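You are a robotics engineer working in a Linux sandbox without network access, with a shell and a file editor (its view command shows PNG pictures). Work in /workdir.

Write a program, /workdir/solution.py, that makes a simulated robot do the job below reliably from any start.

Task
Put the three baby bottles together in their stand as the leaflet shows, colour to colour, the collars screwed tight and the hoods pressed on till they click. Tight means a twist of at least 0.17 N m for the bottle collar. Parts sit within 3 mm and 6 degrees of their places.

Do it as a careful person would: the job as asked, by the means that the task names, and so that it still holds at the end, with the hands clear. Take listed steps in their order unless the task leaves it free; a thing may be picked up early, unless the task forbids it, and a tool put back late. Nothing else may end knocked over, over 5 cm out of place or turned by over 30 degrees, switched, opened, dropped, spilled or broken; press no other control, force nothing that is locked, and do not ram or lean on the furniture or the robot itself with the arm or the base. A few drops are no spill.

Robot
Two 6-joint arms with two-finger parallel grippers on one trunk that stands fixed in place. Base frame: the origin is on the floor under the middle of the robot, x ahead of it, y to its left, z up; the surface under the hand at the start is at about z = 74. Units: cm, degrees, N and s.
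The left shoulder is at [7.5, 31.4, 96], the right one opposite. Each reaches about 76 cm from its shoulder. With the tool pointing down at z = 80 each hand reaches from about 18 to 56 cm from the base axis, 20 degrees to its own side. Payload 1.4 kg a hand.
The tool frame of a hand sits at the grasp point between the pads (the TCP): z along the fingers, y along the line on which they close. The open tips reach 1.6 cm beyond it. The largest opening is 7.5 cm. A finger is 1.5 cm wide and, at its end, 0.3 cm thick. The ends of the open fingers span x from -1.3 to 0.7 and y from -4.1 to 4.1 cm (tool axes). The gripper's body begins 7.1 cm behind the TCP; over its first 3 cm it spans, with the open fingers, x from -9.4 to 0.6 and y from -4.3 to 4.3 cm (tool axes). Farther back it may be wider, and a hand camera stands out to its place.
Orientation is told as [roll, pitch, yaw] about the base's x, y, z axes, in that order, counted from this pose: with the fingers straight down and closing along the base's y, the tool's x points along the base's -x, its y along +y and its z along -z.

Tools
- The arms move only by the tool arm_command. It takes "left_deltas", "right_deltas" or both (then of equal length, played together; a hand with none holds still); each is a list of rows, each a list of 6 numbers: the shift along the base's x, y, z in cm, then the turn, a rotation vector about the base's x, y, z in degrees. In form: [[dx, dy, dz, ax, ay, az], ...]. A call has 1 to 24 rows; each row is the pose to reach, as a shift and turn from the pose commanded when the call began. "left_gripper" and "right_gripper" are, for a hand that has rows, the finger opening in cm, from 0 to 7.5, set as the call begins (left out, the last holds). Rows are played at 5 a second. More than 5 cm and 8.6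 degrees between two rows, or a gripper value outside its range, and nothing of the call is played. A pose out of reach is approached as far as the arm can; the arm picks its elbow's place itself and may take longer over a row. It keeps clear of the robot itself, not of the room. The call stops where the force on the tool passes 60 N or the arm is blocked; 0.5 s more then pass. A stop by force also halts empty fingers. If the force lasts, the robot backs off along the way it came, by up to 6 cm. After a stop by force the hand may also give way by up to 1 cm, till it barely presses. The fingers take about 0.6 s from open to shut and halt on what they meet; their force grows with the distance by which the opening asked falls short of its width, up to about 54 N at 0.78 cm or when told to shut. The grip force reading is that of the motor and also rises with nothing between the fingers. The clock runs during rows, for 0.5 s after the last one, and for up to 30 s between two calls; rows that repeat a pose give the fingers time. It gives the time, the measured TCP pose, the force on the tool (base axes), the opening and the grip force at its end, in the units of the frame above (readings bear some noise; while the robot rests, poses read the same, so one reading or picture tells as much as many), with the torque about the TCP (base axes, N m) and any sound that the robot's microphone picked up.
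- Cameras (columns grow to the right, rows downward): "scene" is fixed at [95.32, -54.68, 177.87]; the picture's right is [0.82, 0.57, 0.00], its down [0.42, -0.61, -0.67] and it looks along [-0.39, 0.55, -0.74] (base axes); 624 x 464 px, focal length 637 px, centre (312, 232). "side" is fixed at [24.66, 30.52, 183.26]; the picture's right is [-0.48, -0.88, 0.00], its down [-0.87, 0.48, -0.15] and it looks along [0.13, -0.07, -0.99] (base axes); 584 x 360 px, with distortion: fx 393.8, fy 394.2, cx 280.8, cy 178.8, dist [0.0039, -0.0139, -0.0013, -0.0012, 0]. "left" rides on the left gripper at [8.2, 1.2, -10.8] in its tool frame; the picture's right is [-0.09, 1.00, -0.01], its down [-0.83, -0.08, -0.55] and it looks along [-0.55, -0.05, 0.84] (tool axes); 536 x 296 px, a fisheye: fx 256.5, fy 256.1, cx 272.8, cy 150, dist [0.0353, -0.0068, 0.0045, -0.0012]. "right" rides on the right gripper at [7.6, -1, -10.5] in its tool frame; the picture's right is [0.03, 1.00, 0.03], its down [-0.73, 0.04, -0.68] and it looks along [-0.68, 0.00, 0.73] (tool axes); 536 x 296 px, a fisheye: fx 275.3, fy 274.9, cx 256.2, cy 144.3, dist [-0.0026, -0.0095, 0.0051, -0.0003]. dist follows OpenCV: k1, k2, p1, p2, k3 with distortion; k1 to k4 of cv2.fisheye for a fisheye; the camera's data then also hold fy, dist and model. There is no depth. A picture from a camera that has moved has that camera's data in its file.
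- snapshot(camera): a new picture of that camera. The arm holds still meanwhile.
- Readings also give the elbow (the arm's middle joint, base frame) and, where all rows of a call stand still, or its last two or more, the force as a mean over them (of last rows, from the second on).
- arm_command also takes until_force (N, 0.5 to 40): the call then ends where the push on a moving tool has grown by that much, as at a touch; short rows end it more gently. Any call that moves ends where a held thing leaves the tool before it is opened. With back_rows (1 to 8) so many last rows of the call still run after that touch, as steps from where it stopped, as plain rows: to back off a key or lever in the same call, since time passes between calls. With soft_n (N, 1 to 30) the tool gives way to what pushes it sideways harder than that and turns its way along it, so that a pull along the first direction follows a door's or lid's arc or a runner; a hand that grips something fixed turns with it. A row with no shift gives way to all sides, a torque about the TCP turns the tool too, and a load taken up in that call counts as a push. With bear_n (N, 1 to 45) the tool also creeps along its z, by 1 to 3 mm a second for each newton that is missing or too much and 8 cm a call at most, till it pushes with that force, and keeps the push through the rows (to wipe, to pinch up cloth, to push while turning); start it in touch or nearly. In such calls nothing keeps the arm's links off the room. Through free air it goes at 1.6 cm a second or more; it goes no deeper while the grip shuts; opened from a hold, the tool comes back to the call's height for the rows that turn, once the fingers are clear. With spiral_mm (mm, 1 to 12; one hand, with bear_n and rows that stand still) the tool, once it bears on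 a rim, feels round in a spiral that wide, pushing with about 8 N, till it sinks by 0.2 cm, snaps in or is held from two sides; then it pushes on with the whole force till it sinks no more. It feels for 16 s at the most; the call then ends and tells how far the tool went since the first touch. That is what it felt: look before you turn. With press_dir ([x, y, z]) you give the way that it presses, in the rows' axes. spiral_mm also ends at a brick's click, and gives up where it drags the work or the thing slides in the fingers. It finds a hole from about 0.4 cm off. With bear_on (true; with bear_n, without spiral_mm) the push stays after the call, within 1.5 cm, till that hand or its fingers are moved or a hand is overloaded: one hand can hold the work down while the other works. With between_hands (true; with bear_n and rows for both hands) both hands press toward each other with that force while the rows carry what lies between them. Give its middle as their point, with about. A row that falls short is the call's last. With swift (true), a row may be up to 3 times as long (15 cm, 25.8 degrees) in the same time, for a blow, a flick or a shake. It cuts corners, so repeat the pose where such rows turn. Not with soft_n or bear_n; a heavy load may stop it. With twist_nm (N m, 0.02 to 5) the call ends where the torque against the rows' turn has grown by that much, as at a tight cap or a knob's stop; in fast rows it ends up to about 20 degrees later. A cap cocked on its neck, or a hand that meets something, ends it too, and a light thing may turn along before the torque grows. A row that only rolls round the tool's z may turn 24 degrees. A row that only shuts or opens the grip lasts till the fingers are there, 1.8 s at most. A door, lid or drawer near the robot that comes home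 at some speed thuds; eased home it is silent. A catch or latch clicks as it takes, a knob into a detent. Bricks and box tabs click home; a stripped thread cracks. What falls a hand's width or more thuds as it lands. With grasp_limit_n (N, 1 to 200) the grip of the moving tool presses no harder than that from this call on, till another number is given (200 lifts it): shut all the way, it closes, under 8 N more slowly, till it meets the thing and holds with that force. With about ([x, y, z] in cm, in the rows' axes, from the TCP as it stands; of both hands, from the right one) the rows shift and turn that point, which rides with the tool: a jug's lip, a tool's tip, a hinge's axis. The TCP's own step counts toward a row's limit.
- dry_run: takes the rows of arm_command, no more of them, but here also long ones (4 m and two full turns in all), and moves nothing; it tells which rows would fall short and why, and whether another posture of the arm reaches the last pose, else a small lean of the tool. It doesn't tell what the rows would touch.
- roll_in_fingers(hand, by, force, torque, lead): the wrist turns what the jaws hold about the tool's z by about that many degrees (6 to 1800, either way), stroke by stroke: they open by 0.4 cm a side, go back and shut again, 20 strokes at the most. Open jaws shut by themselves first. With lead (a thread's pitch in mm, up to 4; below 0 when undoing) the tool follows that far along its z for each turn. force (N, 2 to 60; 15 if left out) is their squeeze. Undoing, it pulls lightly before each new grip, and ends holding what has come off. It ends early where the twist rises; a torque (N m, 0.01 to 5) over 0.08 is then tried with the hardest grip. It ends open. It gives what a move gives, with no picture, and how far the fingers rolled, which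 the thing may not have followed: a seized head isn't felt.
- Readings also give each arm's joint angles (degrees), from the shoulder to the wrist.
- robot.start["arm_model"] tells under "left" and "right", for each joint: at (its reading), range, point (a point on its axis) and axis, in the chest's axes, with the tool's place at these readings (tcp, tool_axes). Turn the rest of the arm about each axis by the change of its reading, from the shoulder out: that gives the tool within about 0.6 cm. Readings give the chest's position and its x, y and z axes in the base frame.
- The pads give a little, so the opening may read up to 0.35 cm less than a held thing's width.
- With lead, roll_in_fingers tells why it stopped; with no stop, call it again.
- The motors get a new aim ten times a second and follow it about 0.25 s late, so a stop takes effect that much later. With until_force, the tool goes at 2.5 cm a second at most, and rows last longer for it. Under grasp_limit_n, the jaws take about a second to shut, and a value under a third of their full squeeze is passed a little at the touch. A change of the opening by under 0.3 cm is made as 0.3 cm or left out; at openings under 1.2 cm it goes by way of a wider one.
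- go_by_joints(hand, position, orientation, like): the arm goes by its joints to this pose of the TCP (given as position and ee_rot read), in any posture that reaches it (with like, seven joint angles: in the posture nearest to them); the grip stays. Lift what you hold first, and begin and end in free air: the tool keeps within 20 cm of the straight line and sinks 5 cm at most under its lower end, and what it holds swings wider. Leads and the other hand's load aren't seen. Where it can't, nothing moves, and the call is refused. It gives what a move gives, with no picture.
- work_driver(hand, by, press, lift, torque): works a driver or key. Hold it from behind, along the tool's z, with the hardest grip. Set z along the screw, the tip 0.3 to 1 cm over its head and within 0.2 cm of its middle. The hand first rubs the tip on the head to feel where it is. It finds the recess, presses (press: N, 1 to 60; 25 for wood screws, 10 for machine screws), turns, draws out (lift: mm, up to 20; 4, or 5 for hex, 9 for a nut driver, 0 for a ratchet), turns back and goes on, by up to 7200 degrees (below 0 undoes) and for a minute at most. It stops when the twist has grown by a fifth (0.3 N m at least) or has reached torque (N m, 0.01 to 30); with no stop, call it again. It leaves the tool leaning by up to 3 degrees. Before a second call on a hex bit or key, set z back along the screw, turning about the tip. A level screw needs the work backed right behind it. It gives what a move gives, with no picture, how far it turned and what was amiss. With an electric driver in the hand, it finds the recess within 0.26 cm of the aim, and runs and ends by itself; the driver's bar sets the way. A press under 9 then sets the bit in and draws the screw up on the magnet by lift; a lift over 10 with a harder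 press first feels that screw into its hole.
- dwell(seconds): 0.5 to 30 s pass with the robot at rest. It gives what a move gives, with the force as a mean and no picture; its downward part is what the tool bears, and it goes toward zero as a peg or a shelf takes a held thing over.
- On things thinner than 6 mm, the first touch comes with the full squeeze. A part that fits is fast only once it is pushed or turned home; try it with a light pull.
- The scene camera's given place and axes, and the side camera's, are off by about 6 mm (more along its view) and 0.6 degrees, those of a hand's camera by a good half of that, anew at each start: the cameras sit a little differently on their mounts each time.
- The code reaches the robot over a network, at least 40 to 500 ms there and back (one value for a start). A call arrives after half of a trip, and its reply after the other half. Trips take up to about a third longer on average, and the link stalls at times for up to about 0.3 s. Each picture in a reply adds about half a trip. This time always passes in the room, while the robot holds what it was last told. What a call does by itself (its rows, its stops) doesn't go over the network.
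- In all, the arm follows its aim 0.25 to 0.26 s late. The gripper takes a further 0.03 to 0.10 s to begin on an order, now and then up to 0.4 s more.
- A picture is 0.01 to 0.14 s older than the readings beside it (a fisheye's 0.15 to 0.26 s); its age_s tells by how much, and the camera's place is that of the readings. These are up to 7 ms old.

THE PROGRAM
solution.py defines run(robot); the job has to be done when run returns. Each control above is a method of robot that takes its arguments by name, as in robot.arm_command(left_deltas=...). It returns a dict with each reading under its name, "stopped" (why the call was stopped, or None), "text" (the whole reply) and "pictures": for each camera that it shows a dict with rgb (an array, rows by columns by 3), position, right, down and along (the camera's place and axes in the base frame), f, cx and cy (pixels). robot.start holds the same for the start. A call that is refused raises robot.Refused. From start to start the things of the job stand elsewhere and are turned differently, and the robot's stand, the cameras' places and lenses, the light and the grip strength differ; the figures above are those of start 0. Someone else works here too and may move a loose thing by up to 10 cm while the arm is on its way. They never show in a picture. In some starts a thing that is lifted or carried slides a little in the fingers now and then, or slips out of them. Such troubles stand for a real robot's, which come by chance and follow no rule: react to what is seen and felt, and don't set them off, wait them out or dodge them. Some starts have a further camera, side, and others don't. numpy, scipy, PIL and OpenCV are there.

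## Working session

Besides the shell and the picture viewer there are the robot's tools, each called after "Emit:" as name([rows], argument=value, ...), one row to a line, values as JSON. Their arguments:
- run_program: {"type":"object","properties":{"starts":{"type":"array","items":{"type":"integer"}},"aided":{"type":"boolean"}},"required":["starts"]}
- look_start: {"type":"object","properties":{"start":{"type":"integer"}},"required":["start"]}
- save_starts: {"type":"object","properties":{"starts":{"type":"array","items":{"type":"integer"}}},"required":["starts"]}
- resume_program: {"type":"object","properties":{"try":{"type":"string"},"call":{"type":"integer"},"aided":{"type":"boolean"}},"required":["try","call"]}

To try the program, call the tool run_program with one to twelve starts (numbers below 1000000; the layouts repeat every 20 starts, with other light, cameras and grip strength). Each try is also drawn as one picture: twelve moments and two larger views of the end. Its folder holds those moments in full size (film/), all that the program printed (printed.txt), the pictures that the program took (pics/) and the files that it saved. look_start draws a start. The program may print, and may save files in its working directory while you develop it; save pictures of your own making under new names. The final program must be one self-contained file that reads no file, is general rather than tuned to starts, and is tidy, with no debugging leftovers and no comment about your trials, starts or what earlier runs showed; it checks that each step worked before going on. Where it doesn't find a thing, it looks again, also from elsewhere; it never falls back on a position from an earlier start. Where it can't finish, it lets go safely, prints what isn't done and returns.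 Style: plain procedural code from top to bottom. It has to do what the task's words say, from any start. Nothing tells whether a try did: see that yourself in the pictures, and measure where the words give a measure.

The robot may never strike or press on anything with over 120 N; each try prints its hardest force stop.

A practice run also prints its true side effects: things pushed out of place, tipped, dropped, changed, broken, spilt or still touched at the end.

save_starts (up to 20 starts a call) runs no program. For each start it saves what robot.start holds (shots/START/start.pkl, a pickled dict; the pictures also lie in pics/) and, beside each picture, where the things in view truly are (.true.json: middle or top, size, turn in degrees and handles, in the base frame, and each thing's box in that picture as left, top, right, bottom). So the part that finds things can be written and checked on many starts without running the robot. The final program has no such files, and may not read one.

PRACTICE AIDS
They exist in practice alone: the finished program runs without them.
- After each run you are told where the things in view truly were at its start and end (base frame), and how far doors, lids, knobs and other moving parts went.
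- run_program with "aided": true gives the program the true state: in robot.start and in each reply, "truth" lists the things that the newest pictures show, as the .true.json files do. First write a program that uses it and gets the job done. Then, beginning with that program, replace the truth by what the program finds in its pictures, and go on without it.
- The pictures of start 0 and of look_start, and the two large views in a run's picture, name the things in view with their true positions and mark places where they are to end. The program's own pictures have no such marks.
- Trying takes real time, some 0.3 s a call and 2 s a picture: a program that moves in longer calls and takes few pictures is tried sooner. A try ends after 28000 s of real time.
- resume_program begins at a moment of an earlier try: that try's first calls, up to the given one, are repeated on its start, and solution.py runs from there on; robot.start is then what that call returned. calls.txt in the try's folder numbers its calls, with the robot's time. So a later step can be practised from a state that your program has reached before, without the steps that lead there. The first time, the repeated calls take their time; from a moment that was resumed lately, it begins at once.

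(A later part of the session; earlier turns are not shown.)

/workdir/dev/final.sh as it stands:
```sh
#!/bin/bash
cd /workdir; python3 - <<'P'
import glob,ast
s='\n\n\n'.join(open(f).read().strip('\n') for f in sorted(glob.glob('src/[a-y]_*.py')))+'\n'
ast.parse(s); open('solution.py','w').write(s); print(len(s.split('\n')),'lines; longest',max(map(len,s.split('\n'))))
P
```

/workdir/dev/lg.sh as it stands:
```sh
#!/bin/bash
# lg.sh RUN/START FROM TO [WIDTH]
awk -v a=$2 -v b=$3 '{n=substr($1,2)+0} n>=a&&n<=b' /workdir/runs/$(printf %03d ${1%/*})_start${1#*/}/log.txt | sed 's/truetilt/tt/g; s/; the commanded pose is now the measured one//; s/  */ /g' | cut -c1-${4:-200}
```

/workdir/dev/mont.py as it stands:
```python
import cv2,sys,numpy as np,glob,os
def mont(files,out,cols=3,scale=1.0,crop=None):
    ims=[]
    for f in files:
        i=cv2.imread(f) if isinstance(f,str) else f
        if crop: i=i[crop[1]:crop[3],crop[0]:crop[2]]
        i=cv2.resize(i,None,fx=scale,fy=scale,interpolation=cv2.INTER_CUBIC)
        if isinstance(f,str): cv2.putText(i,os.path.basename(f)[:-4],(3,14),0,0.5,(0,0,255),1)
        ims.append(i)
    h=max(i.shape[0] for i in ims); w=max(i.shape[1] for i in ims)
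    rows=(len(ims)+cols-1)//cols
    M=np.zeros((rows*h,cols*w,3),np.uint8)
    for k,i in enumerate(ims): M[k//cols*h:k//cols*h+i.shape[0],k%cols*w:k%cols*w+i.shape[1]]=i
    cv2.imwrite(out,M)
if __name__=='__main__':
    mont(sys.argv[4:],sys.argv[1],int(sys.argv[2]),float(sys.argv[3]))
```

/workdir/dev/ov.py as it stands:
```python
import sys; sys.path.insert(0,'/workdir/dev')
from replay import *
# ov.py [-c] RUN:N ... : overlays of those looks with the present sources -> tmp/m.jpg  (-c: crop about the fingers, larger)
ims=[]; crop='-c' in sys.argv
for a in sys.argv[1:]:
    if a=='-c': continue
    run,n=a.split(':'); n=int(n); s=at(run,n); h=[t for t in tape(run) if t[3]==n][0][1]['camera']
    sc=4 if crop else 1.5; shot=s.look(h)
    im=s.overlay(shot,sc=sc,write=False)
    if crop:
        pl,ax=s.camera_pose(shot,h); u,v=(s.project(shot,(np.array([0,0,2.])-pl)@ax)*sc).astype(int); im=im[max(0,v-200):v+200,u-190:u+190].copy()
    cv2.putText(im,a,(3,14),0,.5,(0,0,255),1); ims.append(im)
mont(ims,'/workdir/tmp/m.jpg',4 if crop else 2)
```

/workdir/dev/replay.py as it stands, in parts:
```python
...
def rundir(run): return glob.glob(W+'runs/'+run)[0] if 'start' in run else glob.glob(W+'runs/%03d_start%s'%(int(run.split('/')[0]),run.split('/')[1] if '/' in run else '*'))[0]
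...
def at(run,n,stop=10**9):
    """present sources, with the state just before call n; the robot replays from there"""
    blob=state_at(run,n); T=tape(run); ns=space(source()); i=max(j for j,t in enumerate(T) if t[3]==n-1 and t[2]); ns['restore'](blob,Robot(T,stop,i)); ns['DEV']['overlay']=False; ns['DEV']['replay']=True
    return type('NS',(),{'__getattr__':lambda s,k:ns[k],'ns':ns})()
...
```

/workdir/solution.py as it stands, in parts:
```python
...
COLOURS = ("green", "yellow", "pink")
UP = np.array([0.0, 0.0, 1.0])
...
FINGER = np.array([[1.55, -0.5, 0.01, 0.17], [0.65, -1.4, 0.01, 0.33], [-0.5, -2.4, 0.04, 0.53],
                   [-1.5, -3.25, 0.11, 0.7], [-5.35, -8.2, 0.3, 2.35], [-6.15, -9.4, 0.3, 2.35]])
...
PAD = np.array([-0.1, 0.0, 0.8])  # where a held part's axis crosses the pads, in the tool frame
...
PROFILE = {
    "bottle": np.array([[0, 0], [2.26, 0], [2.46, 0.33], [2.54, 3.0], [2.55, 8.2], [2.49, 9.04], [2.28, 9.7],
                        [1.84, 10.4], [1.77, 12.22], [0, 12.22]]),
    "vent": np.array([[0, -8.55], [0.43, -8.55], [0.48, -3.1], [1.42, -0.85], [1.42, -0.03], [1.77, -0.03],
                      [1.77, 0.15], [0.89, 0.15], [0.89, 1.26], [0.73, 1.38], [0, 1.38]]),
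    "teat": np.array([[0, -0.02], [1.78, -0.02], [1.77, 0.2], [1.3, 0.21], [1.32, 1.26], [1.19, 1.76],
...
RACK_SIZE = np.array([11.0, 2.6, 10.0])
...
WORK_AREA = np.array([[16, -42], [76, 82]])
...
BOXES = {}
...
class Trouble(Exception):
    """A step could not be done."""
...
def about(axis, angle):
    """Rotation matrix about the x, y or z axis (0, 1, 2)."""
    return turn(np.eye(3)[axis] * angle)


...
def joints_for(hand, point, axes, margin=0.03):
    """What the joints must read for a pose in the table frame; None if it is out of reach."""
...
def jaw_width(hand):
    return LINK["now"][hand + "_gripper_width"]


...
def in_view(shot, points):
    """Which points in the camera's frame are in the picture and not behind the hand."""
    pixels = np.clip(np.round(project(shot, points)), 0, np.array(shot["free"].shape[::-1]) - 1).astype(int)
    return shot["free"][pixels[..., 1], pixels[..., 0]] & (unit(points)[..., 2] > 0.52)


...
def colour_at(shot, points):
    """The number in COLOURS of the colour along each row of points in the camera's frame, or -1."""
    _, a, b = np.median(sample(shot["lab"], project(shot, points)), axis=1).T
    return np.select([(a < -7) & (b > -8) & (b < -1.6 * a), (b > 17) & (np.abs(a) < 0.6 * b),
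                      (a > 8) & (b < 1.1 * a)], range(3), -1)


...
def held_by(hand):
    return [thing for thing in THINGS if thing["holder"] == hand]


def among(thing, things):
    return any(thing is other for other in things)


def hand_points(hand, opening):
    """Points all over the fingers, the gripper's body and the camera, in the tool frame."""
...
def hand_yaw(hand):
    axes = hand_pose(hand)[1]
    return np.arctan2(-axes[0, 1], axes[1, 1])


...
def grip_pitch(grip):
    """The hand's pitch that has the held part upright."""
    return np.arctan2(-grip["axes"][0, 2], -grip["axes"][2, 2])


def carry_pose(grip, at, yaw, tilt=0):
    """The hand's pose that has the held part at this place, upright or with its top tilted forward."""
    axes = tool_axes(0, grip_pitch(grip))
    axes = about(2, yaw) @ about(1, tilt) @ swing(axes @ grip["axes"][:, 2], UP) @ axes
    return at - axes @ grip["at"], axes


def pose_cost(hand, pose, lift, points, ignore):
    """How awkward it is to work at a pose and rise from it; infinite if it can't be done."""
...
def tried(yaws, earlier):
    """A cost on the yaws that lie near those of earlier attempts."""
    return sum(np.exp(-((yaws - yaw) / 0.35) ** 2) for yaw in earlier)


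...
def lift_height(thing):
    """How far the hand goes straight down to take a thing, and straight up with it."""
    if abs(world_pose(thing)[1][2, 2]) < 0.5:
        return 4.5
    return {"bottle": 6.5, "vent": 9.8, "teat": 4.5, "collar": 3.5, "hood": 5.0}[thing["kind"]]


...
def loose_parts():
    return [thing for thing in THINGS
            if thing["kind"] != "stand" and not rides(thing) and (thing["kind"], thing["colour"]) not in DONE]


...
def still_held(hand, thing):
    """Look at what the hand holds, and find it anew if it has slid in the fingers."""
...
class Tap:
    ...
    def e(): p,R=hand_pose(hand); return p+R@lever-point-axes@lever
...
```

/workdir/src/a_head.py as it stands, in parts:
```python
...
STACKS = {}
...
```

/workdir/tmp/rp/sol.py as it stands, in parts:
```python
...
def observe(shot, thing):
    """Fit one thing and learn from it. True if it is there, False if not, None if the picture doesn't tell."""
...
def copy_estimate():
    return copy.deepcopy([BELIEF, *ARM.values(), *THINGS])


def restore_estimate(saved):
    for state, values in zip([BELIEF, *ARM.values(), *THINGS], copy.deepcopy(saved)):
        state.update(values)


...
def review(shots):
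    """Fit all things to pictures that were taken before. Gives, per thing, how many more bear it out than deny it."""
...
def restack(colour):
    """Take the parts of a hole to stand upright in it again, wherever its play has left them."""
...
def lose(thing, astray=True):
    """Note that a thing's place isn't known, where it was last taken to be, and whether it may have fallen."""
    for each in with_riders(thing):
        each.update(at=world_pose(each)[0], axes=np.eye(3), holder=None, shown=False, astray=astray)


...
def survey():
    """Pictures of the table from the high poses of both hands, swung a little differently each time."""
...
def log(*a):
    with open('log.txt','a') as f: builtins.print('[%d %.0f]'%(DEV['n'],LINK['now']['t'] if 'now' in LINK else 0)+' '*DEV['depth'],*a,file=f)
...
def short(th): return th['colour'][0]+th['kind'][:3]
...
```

```bash
cd /workdir && bash dev/lg.sh 42/17 328 362 190 | grep -v settle; bash dev/lg.sh 42/16 140 146 190; grep -h "\-> ttea.* left tcp" runs/042_*/log.txt | grep -o " w [0-9.]*" | tr -d '\n'
```

```text
[328 393] look l gcol:53 pcol:92 ghoo:95 yhoo:97 phoo:83 ttea:72 ttea:81 ttea:97 gbot:86 ybot:76 pbot:84 | gcol at [47.91 19.95 12.12] tilt 0.6 err [ 0.11 -0.14 -0.73] tt 13 inhand [-0.12 -0
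[328 393] SLID False 0.53->0.53 [0. 0. 0.] 0.0 gcol at [47.91 19.95 12.12] tilt 0.6 err [ 0.11 -0.14 -0.73] tt 13 inhand [-0.12 -0.07 2.09] 9.5
[328 393] -> gcol at [47.91 19.95 12.12] tilt 0.6 err [ 0.11 -0.14 -0.73] tt 13 inhand [-0.12 -0.07 2.09] 9.5 left tcp [47.47 20.13 14.16] F [-3.7, 1.2, 0.3] M [-0.03, -0.03, -0.02] w 4.52 g
[330 395] look l gcol:?42 pcol:93 ghoo:100 yhoo:100 phoo:95 ttea:65 ttea:85 ttea:92 gbot:80 ybot:75 pbot:86 | gcol at [47.77 20. 15.15] tilt 0.7 err [ 0.19 -0.09 -0.8 ] tt 13 inhand [-0.12 -
[330 395] SLID False 0.42->0.42 [0. 0. 0.] 0.0 gcol at [47.77 20. 15.15] tilt 0.7 err [ 0.19 -0.09 -0.8 ] tt 13 inhand [-0.12 -0.07 2.09] 9.5
[330 395] -> gcol at [47.77 20. 15.15] tilt 0.7 err [ 0.19 -0.09 -0.8 ] tt 13 inhand [-0.12 -0.07 2.09] 9.5
[330 395] put_down left gcol 
[330 395] free_spot left gcol grip 9 stance 0 tilt 0 [35. 24. 0.] yaw -12
[331 395] !! arm_command ['heard: thud']
[332 400] look l gcol:?44 pcol:73 yhoo:100 pbot:77 | gcol at [35.02 23.82 2.58] tilt 0.1 err [ 0.32 -0.28 -0.77] tt 13 inhand [-0.12 -0.07 2.09] 9.5
[332 400] SLID True 0.44->0.70 [ 0.01 0.04 -0.64] -10.3 gcol at [34.92 23.88 3.22] tilt 10.6 err [ 0.04 -0.15 -0.15] tt 13 inhand [-0.11 -0.03 1.45] -0.9
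[336 405] look l gcol:99 pcol:78 yhoo:100 pbot:75
[336 405] -> gcol at [34.76 23.66 -0. ] tilt 0.0 err [-0.24 0.16 0.05] tt 0
[336 405] pick left gcol -0.22 0.17 
[338 407] look l gcol:87 pcol:73 yhoo:85 ttea:78 gbot:69 pbot:77 tsta:98
[338 407] take_hold left gcol -0.22 0.17 
[340 408] look l gcol:89 pcol:63 yhoo:100 pbot:83
[342 411] look l gcol:98 pcol:64 yhoo:100 phoo:91 pbot:79 | gcol at [34.76 23.59 0.07] tilt 0.3 err [-0.23 0.09 0.12] tt 0 inhand [-0.03 0. 1.93] 10.0
[342 411] -> gcol at [34.76 23.59 0.07] tilt 0.3 err [-0.23 0.09 0.12] tt 0 inhand [-0.03 0. 1.93] 10.0 left tcp [34.41 23.67 1.97] F [-1.4, -0.9, -0.4] M [0.04, -0.05, 0.02] w 4.37 g 52.8
[344 412] look l gcol:99 pcol:72 yhoo:100 phoo:100 pbot:79 | gcol at [34.81 23.57 3.51] tilt 0.1 err [-0.19 0.07 0.06] tt 0 inhand [-0.04 0.01 1.92] 9.5
[344 412] -> gcol at [34.81 23.57 3.51] tilt 0.1 err [-0.19 0.07 0.06] tt 0 inhand [-0.04 0.01 1.92] 9.5
[344 412] lower gcol green 
[346 416] look l gcol:100 ycol:98 pcol:86 ghoo:100 yhoo:100 phoo:95 ttea:93 ttea:81 ttea:92 gbot:73 ybot:70 pbot:82 | gcol at [47.43 20.21 18.38] tilt 0.2 err [-0.28 0.11 0.03] tt 0 inhand [
[348 418] look l gcol:97 ycol:98 ghoo:93 yhoo:98 phoo:88 ttea:69 ttea:86 ttea:91 gbot:74 ybot:72 pbot:78 tsta:94 | gcol at [47.44 20.1 14.41] tilt 0.7 err [-0.37 0.1 0.06] tt 0 inhand [-0.03
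[352 420] look l gcol:94 ycol:98 ghoo:90 yhoo:100 phoo:94 ttea:70 ttea:85 ttea:93 gbot:75 ybot:76 pbot:78 tsta:96 | gcol at [47.54 20.08 14.13] tilt 0.8 err [-0.28 0.08 0.08] tt 1 inhand [-0
[356 424] went_down gcol green 
[358 428] -> gcol at [47.38 20.21 12.13] tilt 0.1 err [-0.22 0.11 0.08] tt 0 inhand [-0.03 0.01 1.92] 9.5 over 0.51 off [-0. 0.1]
[358 428] -> gcol at [47.38 20.21 12.13] tilt 0.1 err [-0.22 0.11 0.08] tt 0 inhand [-0.03 0.01 1.92] 9.5 seat [47.38 20.11 11.62] left tcp [47.26 20.54 14.01] F [3.8, -0.4, 1.5] M [0.0, 0.0
[358 428] screw_down gcol green 
[360 434] take_hold left gcol 0.81 0.17 
[362 435] look l gcol:100 ttea:?24 ttea:89 gbot:74
[140 193] look l gbot:95 gven:78 yven:93 pven:78
[141 195] settle 0.35 1 [-0.28 0.2 0.24] [-0.2 0.26 0.12]
[141 195] take_hold left gven 0.45 0.31 
[143 196] look l gbot:95 gven:?54 yven:89 pven:80
[145 198] settle 0.15 2 [0.01 0.15 0.36] [-0.12 0.11 -0.13]
[146 202] TROUBLE the jaws did not shut on the green vent gven at [48.99 50.9 9.97] tilt 0.1 err [ 0.09 0.39 -0.13] tt 0
[146 202] NOTE Trying again: the jaws did not shut on the green vent.
 w 2.38 w 2.38 w 2.35 w 2.36 w 2.36 w 2.38 w 2.38 w 1.74 w 1.95 w 2.34 w 2.07 w 2.34 w 2.07 w 2.34 w 1.72 w 2.33 w 1.77 w 2.28 w 1.73 w 2.33
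```

```bash
cd /workdir && export OMP_NUM_THREADS=1; head -12 dev/calls.py; python3 dev/calls.py 42/16 145 148 | cut -c1-200; python3 dev/ov.py -c 42/17:346 42/17:348 42/16:143
```

```text
import sys; sys.path.insert(0,'/workdir/dev')
from replay import *
np.set_printoptions(precision=2,suppress=True,linewidth=200)
for name,k,r,n in tape(sys.argv[1]):
    if int(sys.argv[2])<=n<=int(sys.argv[3]):
        if name=='snapshot' or not r: print(n,name,k); continue
        h=sys.argv[4] if len(sys.argv)>4 else 'right' if 'right_deltas' in k or k.get('hand')=='right' else 'left'
        print(n,'%.1f'%r['t'],name[:3],h[0],' '.join('%s=%s'%(a[:8],'%dx%s'%(len(v),np.array(v[-1])) if 'deltas' in a else v) for a,v in k.items() if a not in('position','orientation','like','hand')),'| p',r[h+'_position'],'F',r[h+'_force'],'M',r[h+'_moment'],'w',r[h+'_gripper_width'],'g',r[h+'_grip_force'],r.get('heard') or '',(r['stopped'] or '')[:60])
145 198.4 arm l left_del=1x[-0.13  0.2  -0.16  0.88  0.63  0.22] | p [48.86, 50.56, 86.31] F [-0.7, 0.9, 0.4] M [-0.01, 0.03, -0.04] w 4.0 g 0.0  
146 202.0 arm l left_del=14x[ 0.05  0.12  0.44  0.12 -0.55  0.12] grasp_li=6 left_gri=0.0 | p [48.87, 50.55, 86.33] F [2.7, 1.0, 0.3] M [-0.05, 0.01, -0.01] w 3.42 g 7.0  
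147 203.9 arm l left_del=5x[0. 0. 0. 0. 0. 0.] grasp_li=200 left_gri=4.0 | p [48.86, 50.57, 86.32] F [-1.3, -0.2, 0.3] M [-0.04, -0.03, -0.02] w 4.02 g 0.0  
148 206.0 arm l left_del=7x[ 0.07 -0.11 10.1   0.08  0.35  0.34] | p [48.86, 50.39, 96.43] F [1.1, 0.4, -0.7] M [0.03, -0.08, -0.03] w 4.02 g 0.0  
```

View /workdir/tmp/m.jpg

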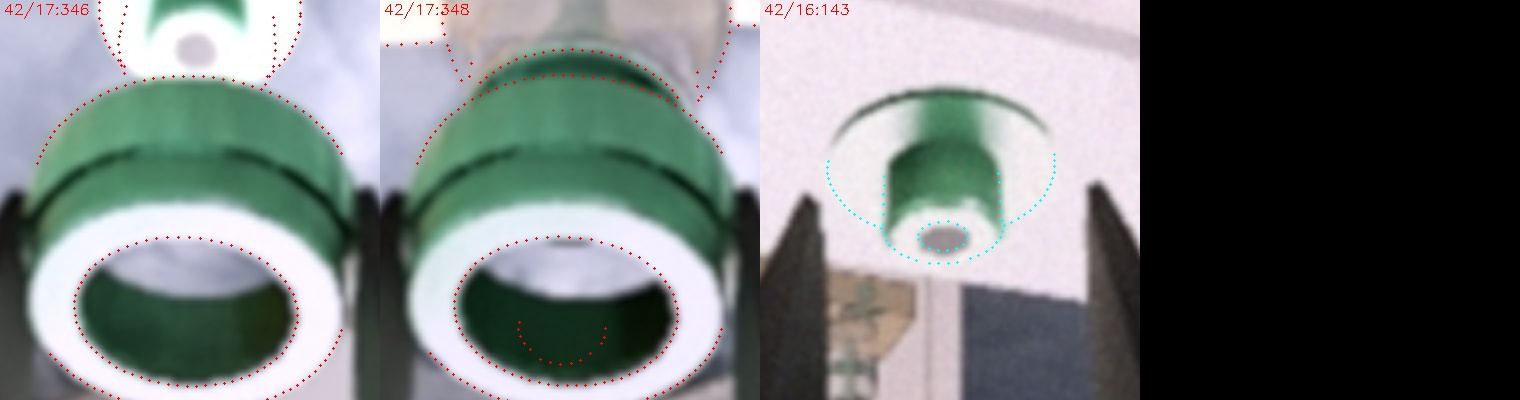

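```bash
cd /workdir && export OMP_NUM_THREADS=1; grep -h " survey" runs/042_start1[5678]/log.txt | tr -s ' ' | tr '\n' ' '; cat > tmp/t7.py <<'E'
import sys,time; sys.path.insert(0,'/workdir/dev')
from replay import *
import re
def sv(run,k):
    n=int(re.findall(r'\[(\d+) \d+\] +survey',open(rundir(run)+'/log.txt').read())[k]); s=at(run,n+1); shots=s.survey(); s.review(shots); return s,shots
def show(s,shots,th):
    keep=s.copy_estimate(); o=[]
    for sh in shots:
        th['match']=0; r=s.observe(sh,th)
        if th['match']: o.append('%s%.0f'%({True:'',False:'X',None:'?'}[r],100*th['match']))
    s.restore_estimate(keep); print('  ',s.short(th),*o)
s,shots=sv('42/16',2); print('absent teat')
for c in s.COLOURS:
    th=[t for t in s.THINGS if t['kind']=='teat'][0]; s.STACKS[c].append(th); s.restack(c); show(s,shots,th); s.STACKS[c].pop(); s.lose(th)
print('vents'); [show(s,shots,s.STACKS[c][-1]) for c in s.COLOURS]
for run,k in (('42/15',2),('42/18',1),('42/17',2)):
    s,shots=sv(run,k); print('present',run)
    for c in s.COLOURS: s.restack(c); show(s,shots,s.STACKS[c][-1])
E
python3 tmp/t7.py
```

```text
[2 0] survey  [238 295] survey  [476 633] survey  [702 931] survey  [878 1204] survey  [2 0] survey  [149 208] survey  [279 385] survey  [318 432] survey  [358 511] survey  [398 588] survey  [438 640] survey  [478 693] survey  [2 0] survey  [784 1034] survey  [944 1244] survey  [983 1285] survey  [1023 1346] survey  [2 0] survey  [535 800] survey  [730 1118] survey  [769 1168] survey  [827 1277] survey  absent teat
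   ttea ?47 70 ?53 ?53 ?45 ?49 ?47 X25 X30 ?35 X17
   ttea ?42 86 ?49 58 X31 ?50 ?36 ?54 ?50 ?42 ?34 X17 X16 X17 65 X23
   ttea ?36 ?49 ?47 ?48 ?42 71 64 65 ?54 ?45 X17 X21 ?38 56 ?50
vents
   gven 73 86 92 91 69 81 61 82 X31 79 72 68
   yven 65 71 92 77 87 70 91 92 84 ?50 70 71 57 64 69
   pven 84 66 65 59 87 96 85 56 66 64 ?50 ?38 70
DIVERGED at 472 arm_command snapshot
DIVERGED at 478 snapshot arm_commandTraceback (most recent call last):
  File "/workdir/tmp/t7.py", line 17, in <module>
    s,shots=sv(run,k); print('present',run)
            ~~^^^^^^^
  File "/workdir/tmp/t7.py", line 5, in sv
    n=int(re.findall(r'\[(\d+) \d+\] +survey',open(rundir(run)+'/log.txt').read())[k]); s=at(run,n+1); shots=s.survey(); s.review(shots); return s,shots
                                                                                                             ~~~~~~~~^^
  File "/workdir/tmp/rp/sol.py", line 2205, in f
    r=fn(*a,**k)
  File "/workdir/tmp/rp/sol.py", line 1999, in survey
    travel(hand, *pose, None if held_by(hand) else 7.5)
    ~~~~~~^^^^^^^^^^^^^^^^^^^^^^^^^^^^^^^^^^^^^^^^^^^^^
  File "/workdir/tmp/rp/sol.py", line 1322, in travel
    follow(hand, path, opening)
    ~~~~~~^^^^^^^^^^^^^^^^^^^^^
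  File "/workdir/tmp/rp/sol.py", line 2254, in follow
    _follow(hand,path,opening)
    ~~~~~~~^^^^^^^^^^^^^^^^^^^
  File "/workdir/tmp/rp/sol.py", line 366, in follow
    play_aims(hand, in_rows(hand, with_lead(hand, path), 4.8), opening)
    ~~~~~~~~~^^^^^^^^^^^^^^^^^^^^^^^^^^^^^^^^^^^^^^^^^^^^^^^^^^^^^^^^^^
  File "/workdir/tmp/rp/sol.py", line 314, in play_aims
    reply = LINK["robot"].arm_command(**order)
  File "/workdir/tmp/rp/sol.py", line 2153, in f
    try: r=getattr(s._r,name)(**k)
           ~~~~~~~~~~~~~~~~~~^^^^^
  File "/workdir/dev/replay.py", line 28, in f
    if nm!=name: print('DIVERGED at',n,nm,name); raise Stop()
                                                 ^^^^^^^^^^^^
replay.Stop
```

```bash
cd /workdir && export OMP_NUM_THREADS=1 && python3 - <<'E'
import sys; sys.path.insert(0,'/workdir/dev'); from ed import Ed
with Ed('g_work') as e:
    e.rep('''    thing["crooked"] = False
    if not 0.5''','''    felt = thing.pop("crooked", False) and jaw_width(hand) > 0.85 * width  # a crooked part may fit no outline
    if not 0.5''')
    e.rep('''    if not still_held(hand, thing):
        lose(thing)
        raise Trouble("%s is not in the jaws"''','''    if not still_held(hand, thing) and not felt:
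        lose(thing)
        raise Trouble("%s is not in the jaws"''')
E
bash dev/final.sh; awk 'length>120{print FILENAME": "FNR": "$0}' src/*.py; python3 -m pyflakes solution.py 2>&1 | head
```

```text
2141 lines; longest 129
src/a_head.py: 44: BODY = np.array([[[-12, -42, 8.5], [17, 42, 15.5]], [[0, 23.5, 15], [13.3, 36.5, 27]], [[0, -36.5, 15], [13.3, -23.5, 27]]])
src/a_head.py: 91: LEANS = {"bottle": [0], "vent": range(0, -49, -8), "teat": range(0, 37, 4), "collar": range(0, 29, 4), "hood": range(0, 29, 4)}
src/a_head.py: 123: MOST_PITCH = {"bottle": 54, "vent": 58, "teat": 30, "collar": 22, "hood": 38}  # degrees, for putting a part in its place
src/c_move.py: 160:     """Joint angles from a pose on, straight up by height and toward the shoulder by pull, and by more where the reach ends."""
src/d_see.py: 329:     information = information[:6, :6] - information[:6, 6:] @ np.linalg.solve((information + prior)[6:, 6:], information[6:, :6])
src/e_find.py: 35:         spins = spins[in_view(shot, (height * UP - eye) @ spins) & np.all((spots > WORK_AREA[0]) & (spots < WORK_AREA[1]), 1)]
src/e_find.py: 43:             found += [(scores[k], COLOURS[colours[k]], -eye @ spins[k]) for k in np.flatnonzero(scores > LEAST_LIKENESS[kind])]
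src/e_find.py: 106:         for k in sorted(np.flatnonzero(scores > scores[best] - 0.15), key=lambda k: np.linalg.norm(spots[k] - spots[best])):
src/e_find.py: 132:             votes += shown & (tint > np.median(tint[shown]) + 1) & (colour_at(shot, points[:, None]) == COLOURS.index(shade))
src/e_find.py: 243:         BOXES["rack"] = (vents.mean(0) * [1, 1, 0], about(2, np.arctan2(along[1], along[0])), RACK_SIZE * [-1, -1, 0], RACK_SIZE)
src/e_find.py: 274:             each.update(at=PAD + about(1, angle) @ (each["at"] - PAD) + shifts[best], axes=about(1, angle) @ each["axes"])
src/f_plan.py: 193:     """The ways to take a thing with a grip's pitch between these degrees: per pitch of the hand, the cost and the best yaw."""
src/f_plan.py: 208:                 costs[k] = (pose_cost(hand, pose, lift_height(thing), points, stacked) + tried(yaws[k], thing["grasp_yaws"])
src/g_work.py: 220:     """The most that the hand may lean with a part, in degrees: the usual limit, or more if its place is too far for that."""
src/g_work.py: 254:     """While the stand is empty it may have been moved. If the last picture didn't show it well, have it looked for once."""
src/g_work.py: 278:     if kind != "bottle" and grip_pitch(thing) > np.radians(17):  # a flat view tells little of depth, so look from aside too
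src/g_work.py: 395:     path = [joints_for("left", *carry_pose(collar, at, yaw)) for yaw in np.arange(hand_yaw("left"), low, -np.radians(6))]
src/g_work.py: 527:     top, tip, points = hood["at"] + PROFILE["hood"][-1, 1] * UP, np.array([0.5, 0, FINGER[0, 0]]), hand_points("left", 2.0)
src/h_job.py: 37:     fitting = [thing for thing in STACKS[colour] + loose_parts() if thing["kind"] == kind and thing["colour"] in (colour, "tan")]
src/h_job.py: 38:     return min(fitting, key=lambda thing: (not among(thing, STACKS[colour]), not thing["holder"], not thing.get("crooked"),
python3.13: No module named pyflakes
```

```bash
cd /workdir && export OMP_NUM_THREADS=1 && python3 - <<'E'
import sys; sys.path.insert(0,'/workdir/dev'); from ed import Ed
with Ed('a_head') as e:
    e.rep('[17, 42, 15.5]], [[0, 23.5','[17, 42, 15.5]],\n                 [[0, 23.5')
    e.rep('"teat": range(0, 37, 4), "collar"','"teat": range(0, 37, 4),\n         "collar"')
    e.rep('"hood": 38}  # degrees, for putting a part in its place','"hood": 38}  # degrees, for the hand at a seat')
with Ed('c_move') as e:
    e.rep('straight up by height and toward the shoulder by pull, and by more where the reach ends.','up by height and toward the shoulder by pull, or more where the reach ends.')
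with Ed('d_see') as e:
    e.rep('''    information = information[:6, :6] - information[:6, 6:] @ np.linalg.solve((information + prior)[6:, 6:], information[6:, :6])
''','''    spent = information[:6, 6:] @ np.linalg.solve((information + prior)[6:, 6:], information[6:, :6])
    information = information[:6, :6] - spent
''')
with Ed('e_find') as e:
    e.rep('''        spins = spins[in_view(shot, (height * UP - eye) @ spins) & np.all((spots > WORK_AREA[0]) & (spots < WORK_AREA[1]), 1)]
''','''        inside = np.all((spots > WORK_AREA[0]) & (spots < WORK_AREA[1]), axis=1)
        spins = spins[inside & in_view(shot, (height * UP - eye) @ spins)]
''')
    e.rep('-eye @ spins[k]) for k in np.flat','-eye @ spins[k])\n                      for k in np.flat')
    e.rep('''        for k in sorted(np.flatnonzero(scores > scores[best] - 0.15), key=lambda k: np.linalg.norm(spots[k] - spots[best])):
''','''        alike = np.flatnonzero(scores > scores[best] - 0.15)
        for k in sorted(alike, key=lambda k: np.linalg.norm(spots[k] - spots[best])):
''')
    e.rep('''            votes += shown & (tint > np.median(tint[shown]) + 1) & (colour_at(shot, points[:, None]) == COLOURS.index(shade))
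''','''            coloured = colour_at(shot, points[:, None]) == COLOURS.index(shade)
            votes += shown & coloured & (tint > np.median(tint[shown]) + 1)
''')
    e.rep('''        BOXES["rack"] = (vents.mean(0) * [1, 1, 0], about(2, np.arctan2(along[1], along[0])), RACK_SIZE * [-1, -1, 0], RACK_SIZE)
''','''        axes = about(2, np.arctan2(along[1], along[0]))
        BOXES["rack"] = (vents.mean(0) * [1, 1, 0], axes, RACK_SIZE * [-1, -1, 0], RACK_SIZE)
''')
    e.rep('''        for each in held_by(hand):
            each.update(at=PAD + about(1, angle) @ (each["at"] - PAD) + shifts[best], axes=about(1, angle) @ each["axes"])
''','''        spin = about(1, angle)
        for each in held_by(hand):
            each.update(at=PAD + spin @ (each["at"] - PAD) + shifts[best], axes=spin @ each["axes"])
''')
with Ed('f_plan') as e:
    e.rep("between these degrees: per pitch of the hand, the cost and the best yaw.","between these degrees, as cost, yaw and pitch of the hand.")
    e.rep('''                costs[k] = (pose_cost(hand, pose, lift_height(thing), points, stacked) + tried(yaws[k], thing["grasp_yaws"])
                            + 5 * abs(lean - np.radians(10)) + 3 * (lean < 0.07))
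''','''                costs[k] = (pose_cost(hand, pose, lift_height(thing), points, stacked)
                            + tried(yaws[k], thing["grasp_yaws"]) + 5 * abs(lean - np.radians(10)) + 3 * (lean < 0.07))
''')
with Ed('g_work') as e:
    e.rep("the usual limit, or more if its place is too far for that.","the usual limit, or more if its place is far off.")
    e.rep("If the last picture didn't show it well, have it looked for once.","If it didn't show well just now, have it looked for once.")
    e.rep('''    if kind != "bottle" and grip_pitch(thing) > np.radians(17):  # a flat view tells little of depth, so look from aside too
''','''    if kind != "bottle" and grip_pitch(thing) > np.radians(17):
        # A flat view tells little of depth, so look from aside too.
''')
    e.rep('''    path = [joints_for("left", *carry_pose(collar, at, yaw)) for yaw in np.arange(hand_yaw("left"), low, -np.radians(6))]
''','''    yaws = np.arange(hand_yaw("left"), low, -np.radians(6))
    path = [joints_for("left", *carry_pose(collar, at, yaw)) for yaw in yaws]
''')
    e.rep('''    top, tip, points = hood["at"] + PROFILE["hood"][-1, 1] * UP, np.array([0.5, 0, FINGER[0, 0]]), hand_points("left", 2.0)
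''','''    top, tip = hood["at"] + PROFILE["hood"][-1, 1] * UP, np.array([0.5, 0, FINGER[0, 0]])
    points = hand_points("left", 2.0)
''')
with Ed('h_job') as e:
    e.rep('''loose_parts() if thing["kind"] == kind and thing["colour"] in (colour, "tan")]
    return min(fitting, key=lambda thing: (not among(thing, STACKS[colour]), not thing["holder"], not thing.get("crooked"),
                                           np.linalg''','''loose_parts()
               if thing["kind"] == kind and thing["colour"] in (colour, "tan")]
    return min(fitting, key=lambda thing: (not among(thing, STACKS[colour]), not thing["holder"],
                                           not thing.get("crooked"), np.linalg''')
E
bash dev/final.sh; python3 - <<'E'
import ast,re
s=open('/workdir/solution.py').read(); t=ast.parse(s)
names=[n.name for n in t.body if isinstance(n,ast.FunctionDef)]+[x.id for n in t.body if isinstance(n,ast.Assign) for tg in n.targets for x in ast.walk(tg) if isinstance(x,ast.Name)]
print([n for n in names if len(re.findall(r'\b'+n+r'\b',s))<2], [n for n in set(names) if names.count(n)>1])
E
cp solution.py tmp/sol_43.py; rm -rf tmp/src_43; cp -r src tmp/src_43; cat dev/sum.sh
```

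```text
2154 lines; longest 120
[] []
#!/bin/bash
# sum.sh RUN [width lines pattern]: troubles per start
for d in $(ls -dv /workdir/runs/$(printf %03d $1)_start*); do echo "== ${d##*/} slides $(grep -c SLID $d/log.txt) stuck: $(grep STUCK $d/log.txt | sed 's/^\[\([0-9]*\).*STUCK \(....\).* over \([-0-9.]*\) .*/\1\2:\3/' | head -14 | tr '\n' ' ')"; grep "TROUBLE\|heard\|REFUSED\|FALLEN\|Error\|NOTE${4:+\|$4}" $d/log.txt | grep -v "Trying again\|Not done\|heard: snap'\]" | sed 's/; the commanded pose is now the measured one//; s/truetilt/tt/' | cut -c1-${2:-150} | head -${3:-5}; done
```

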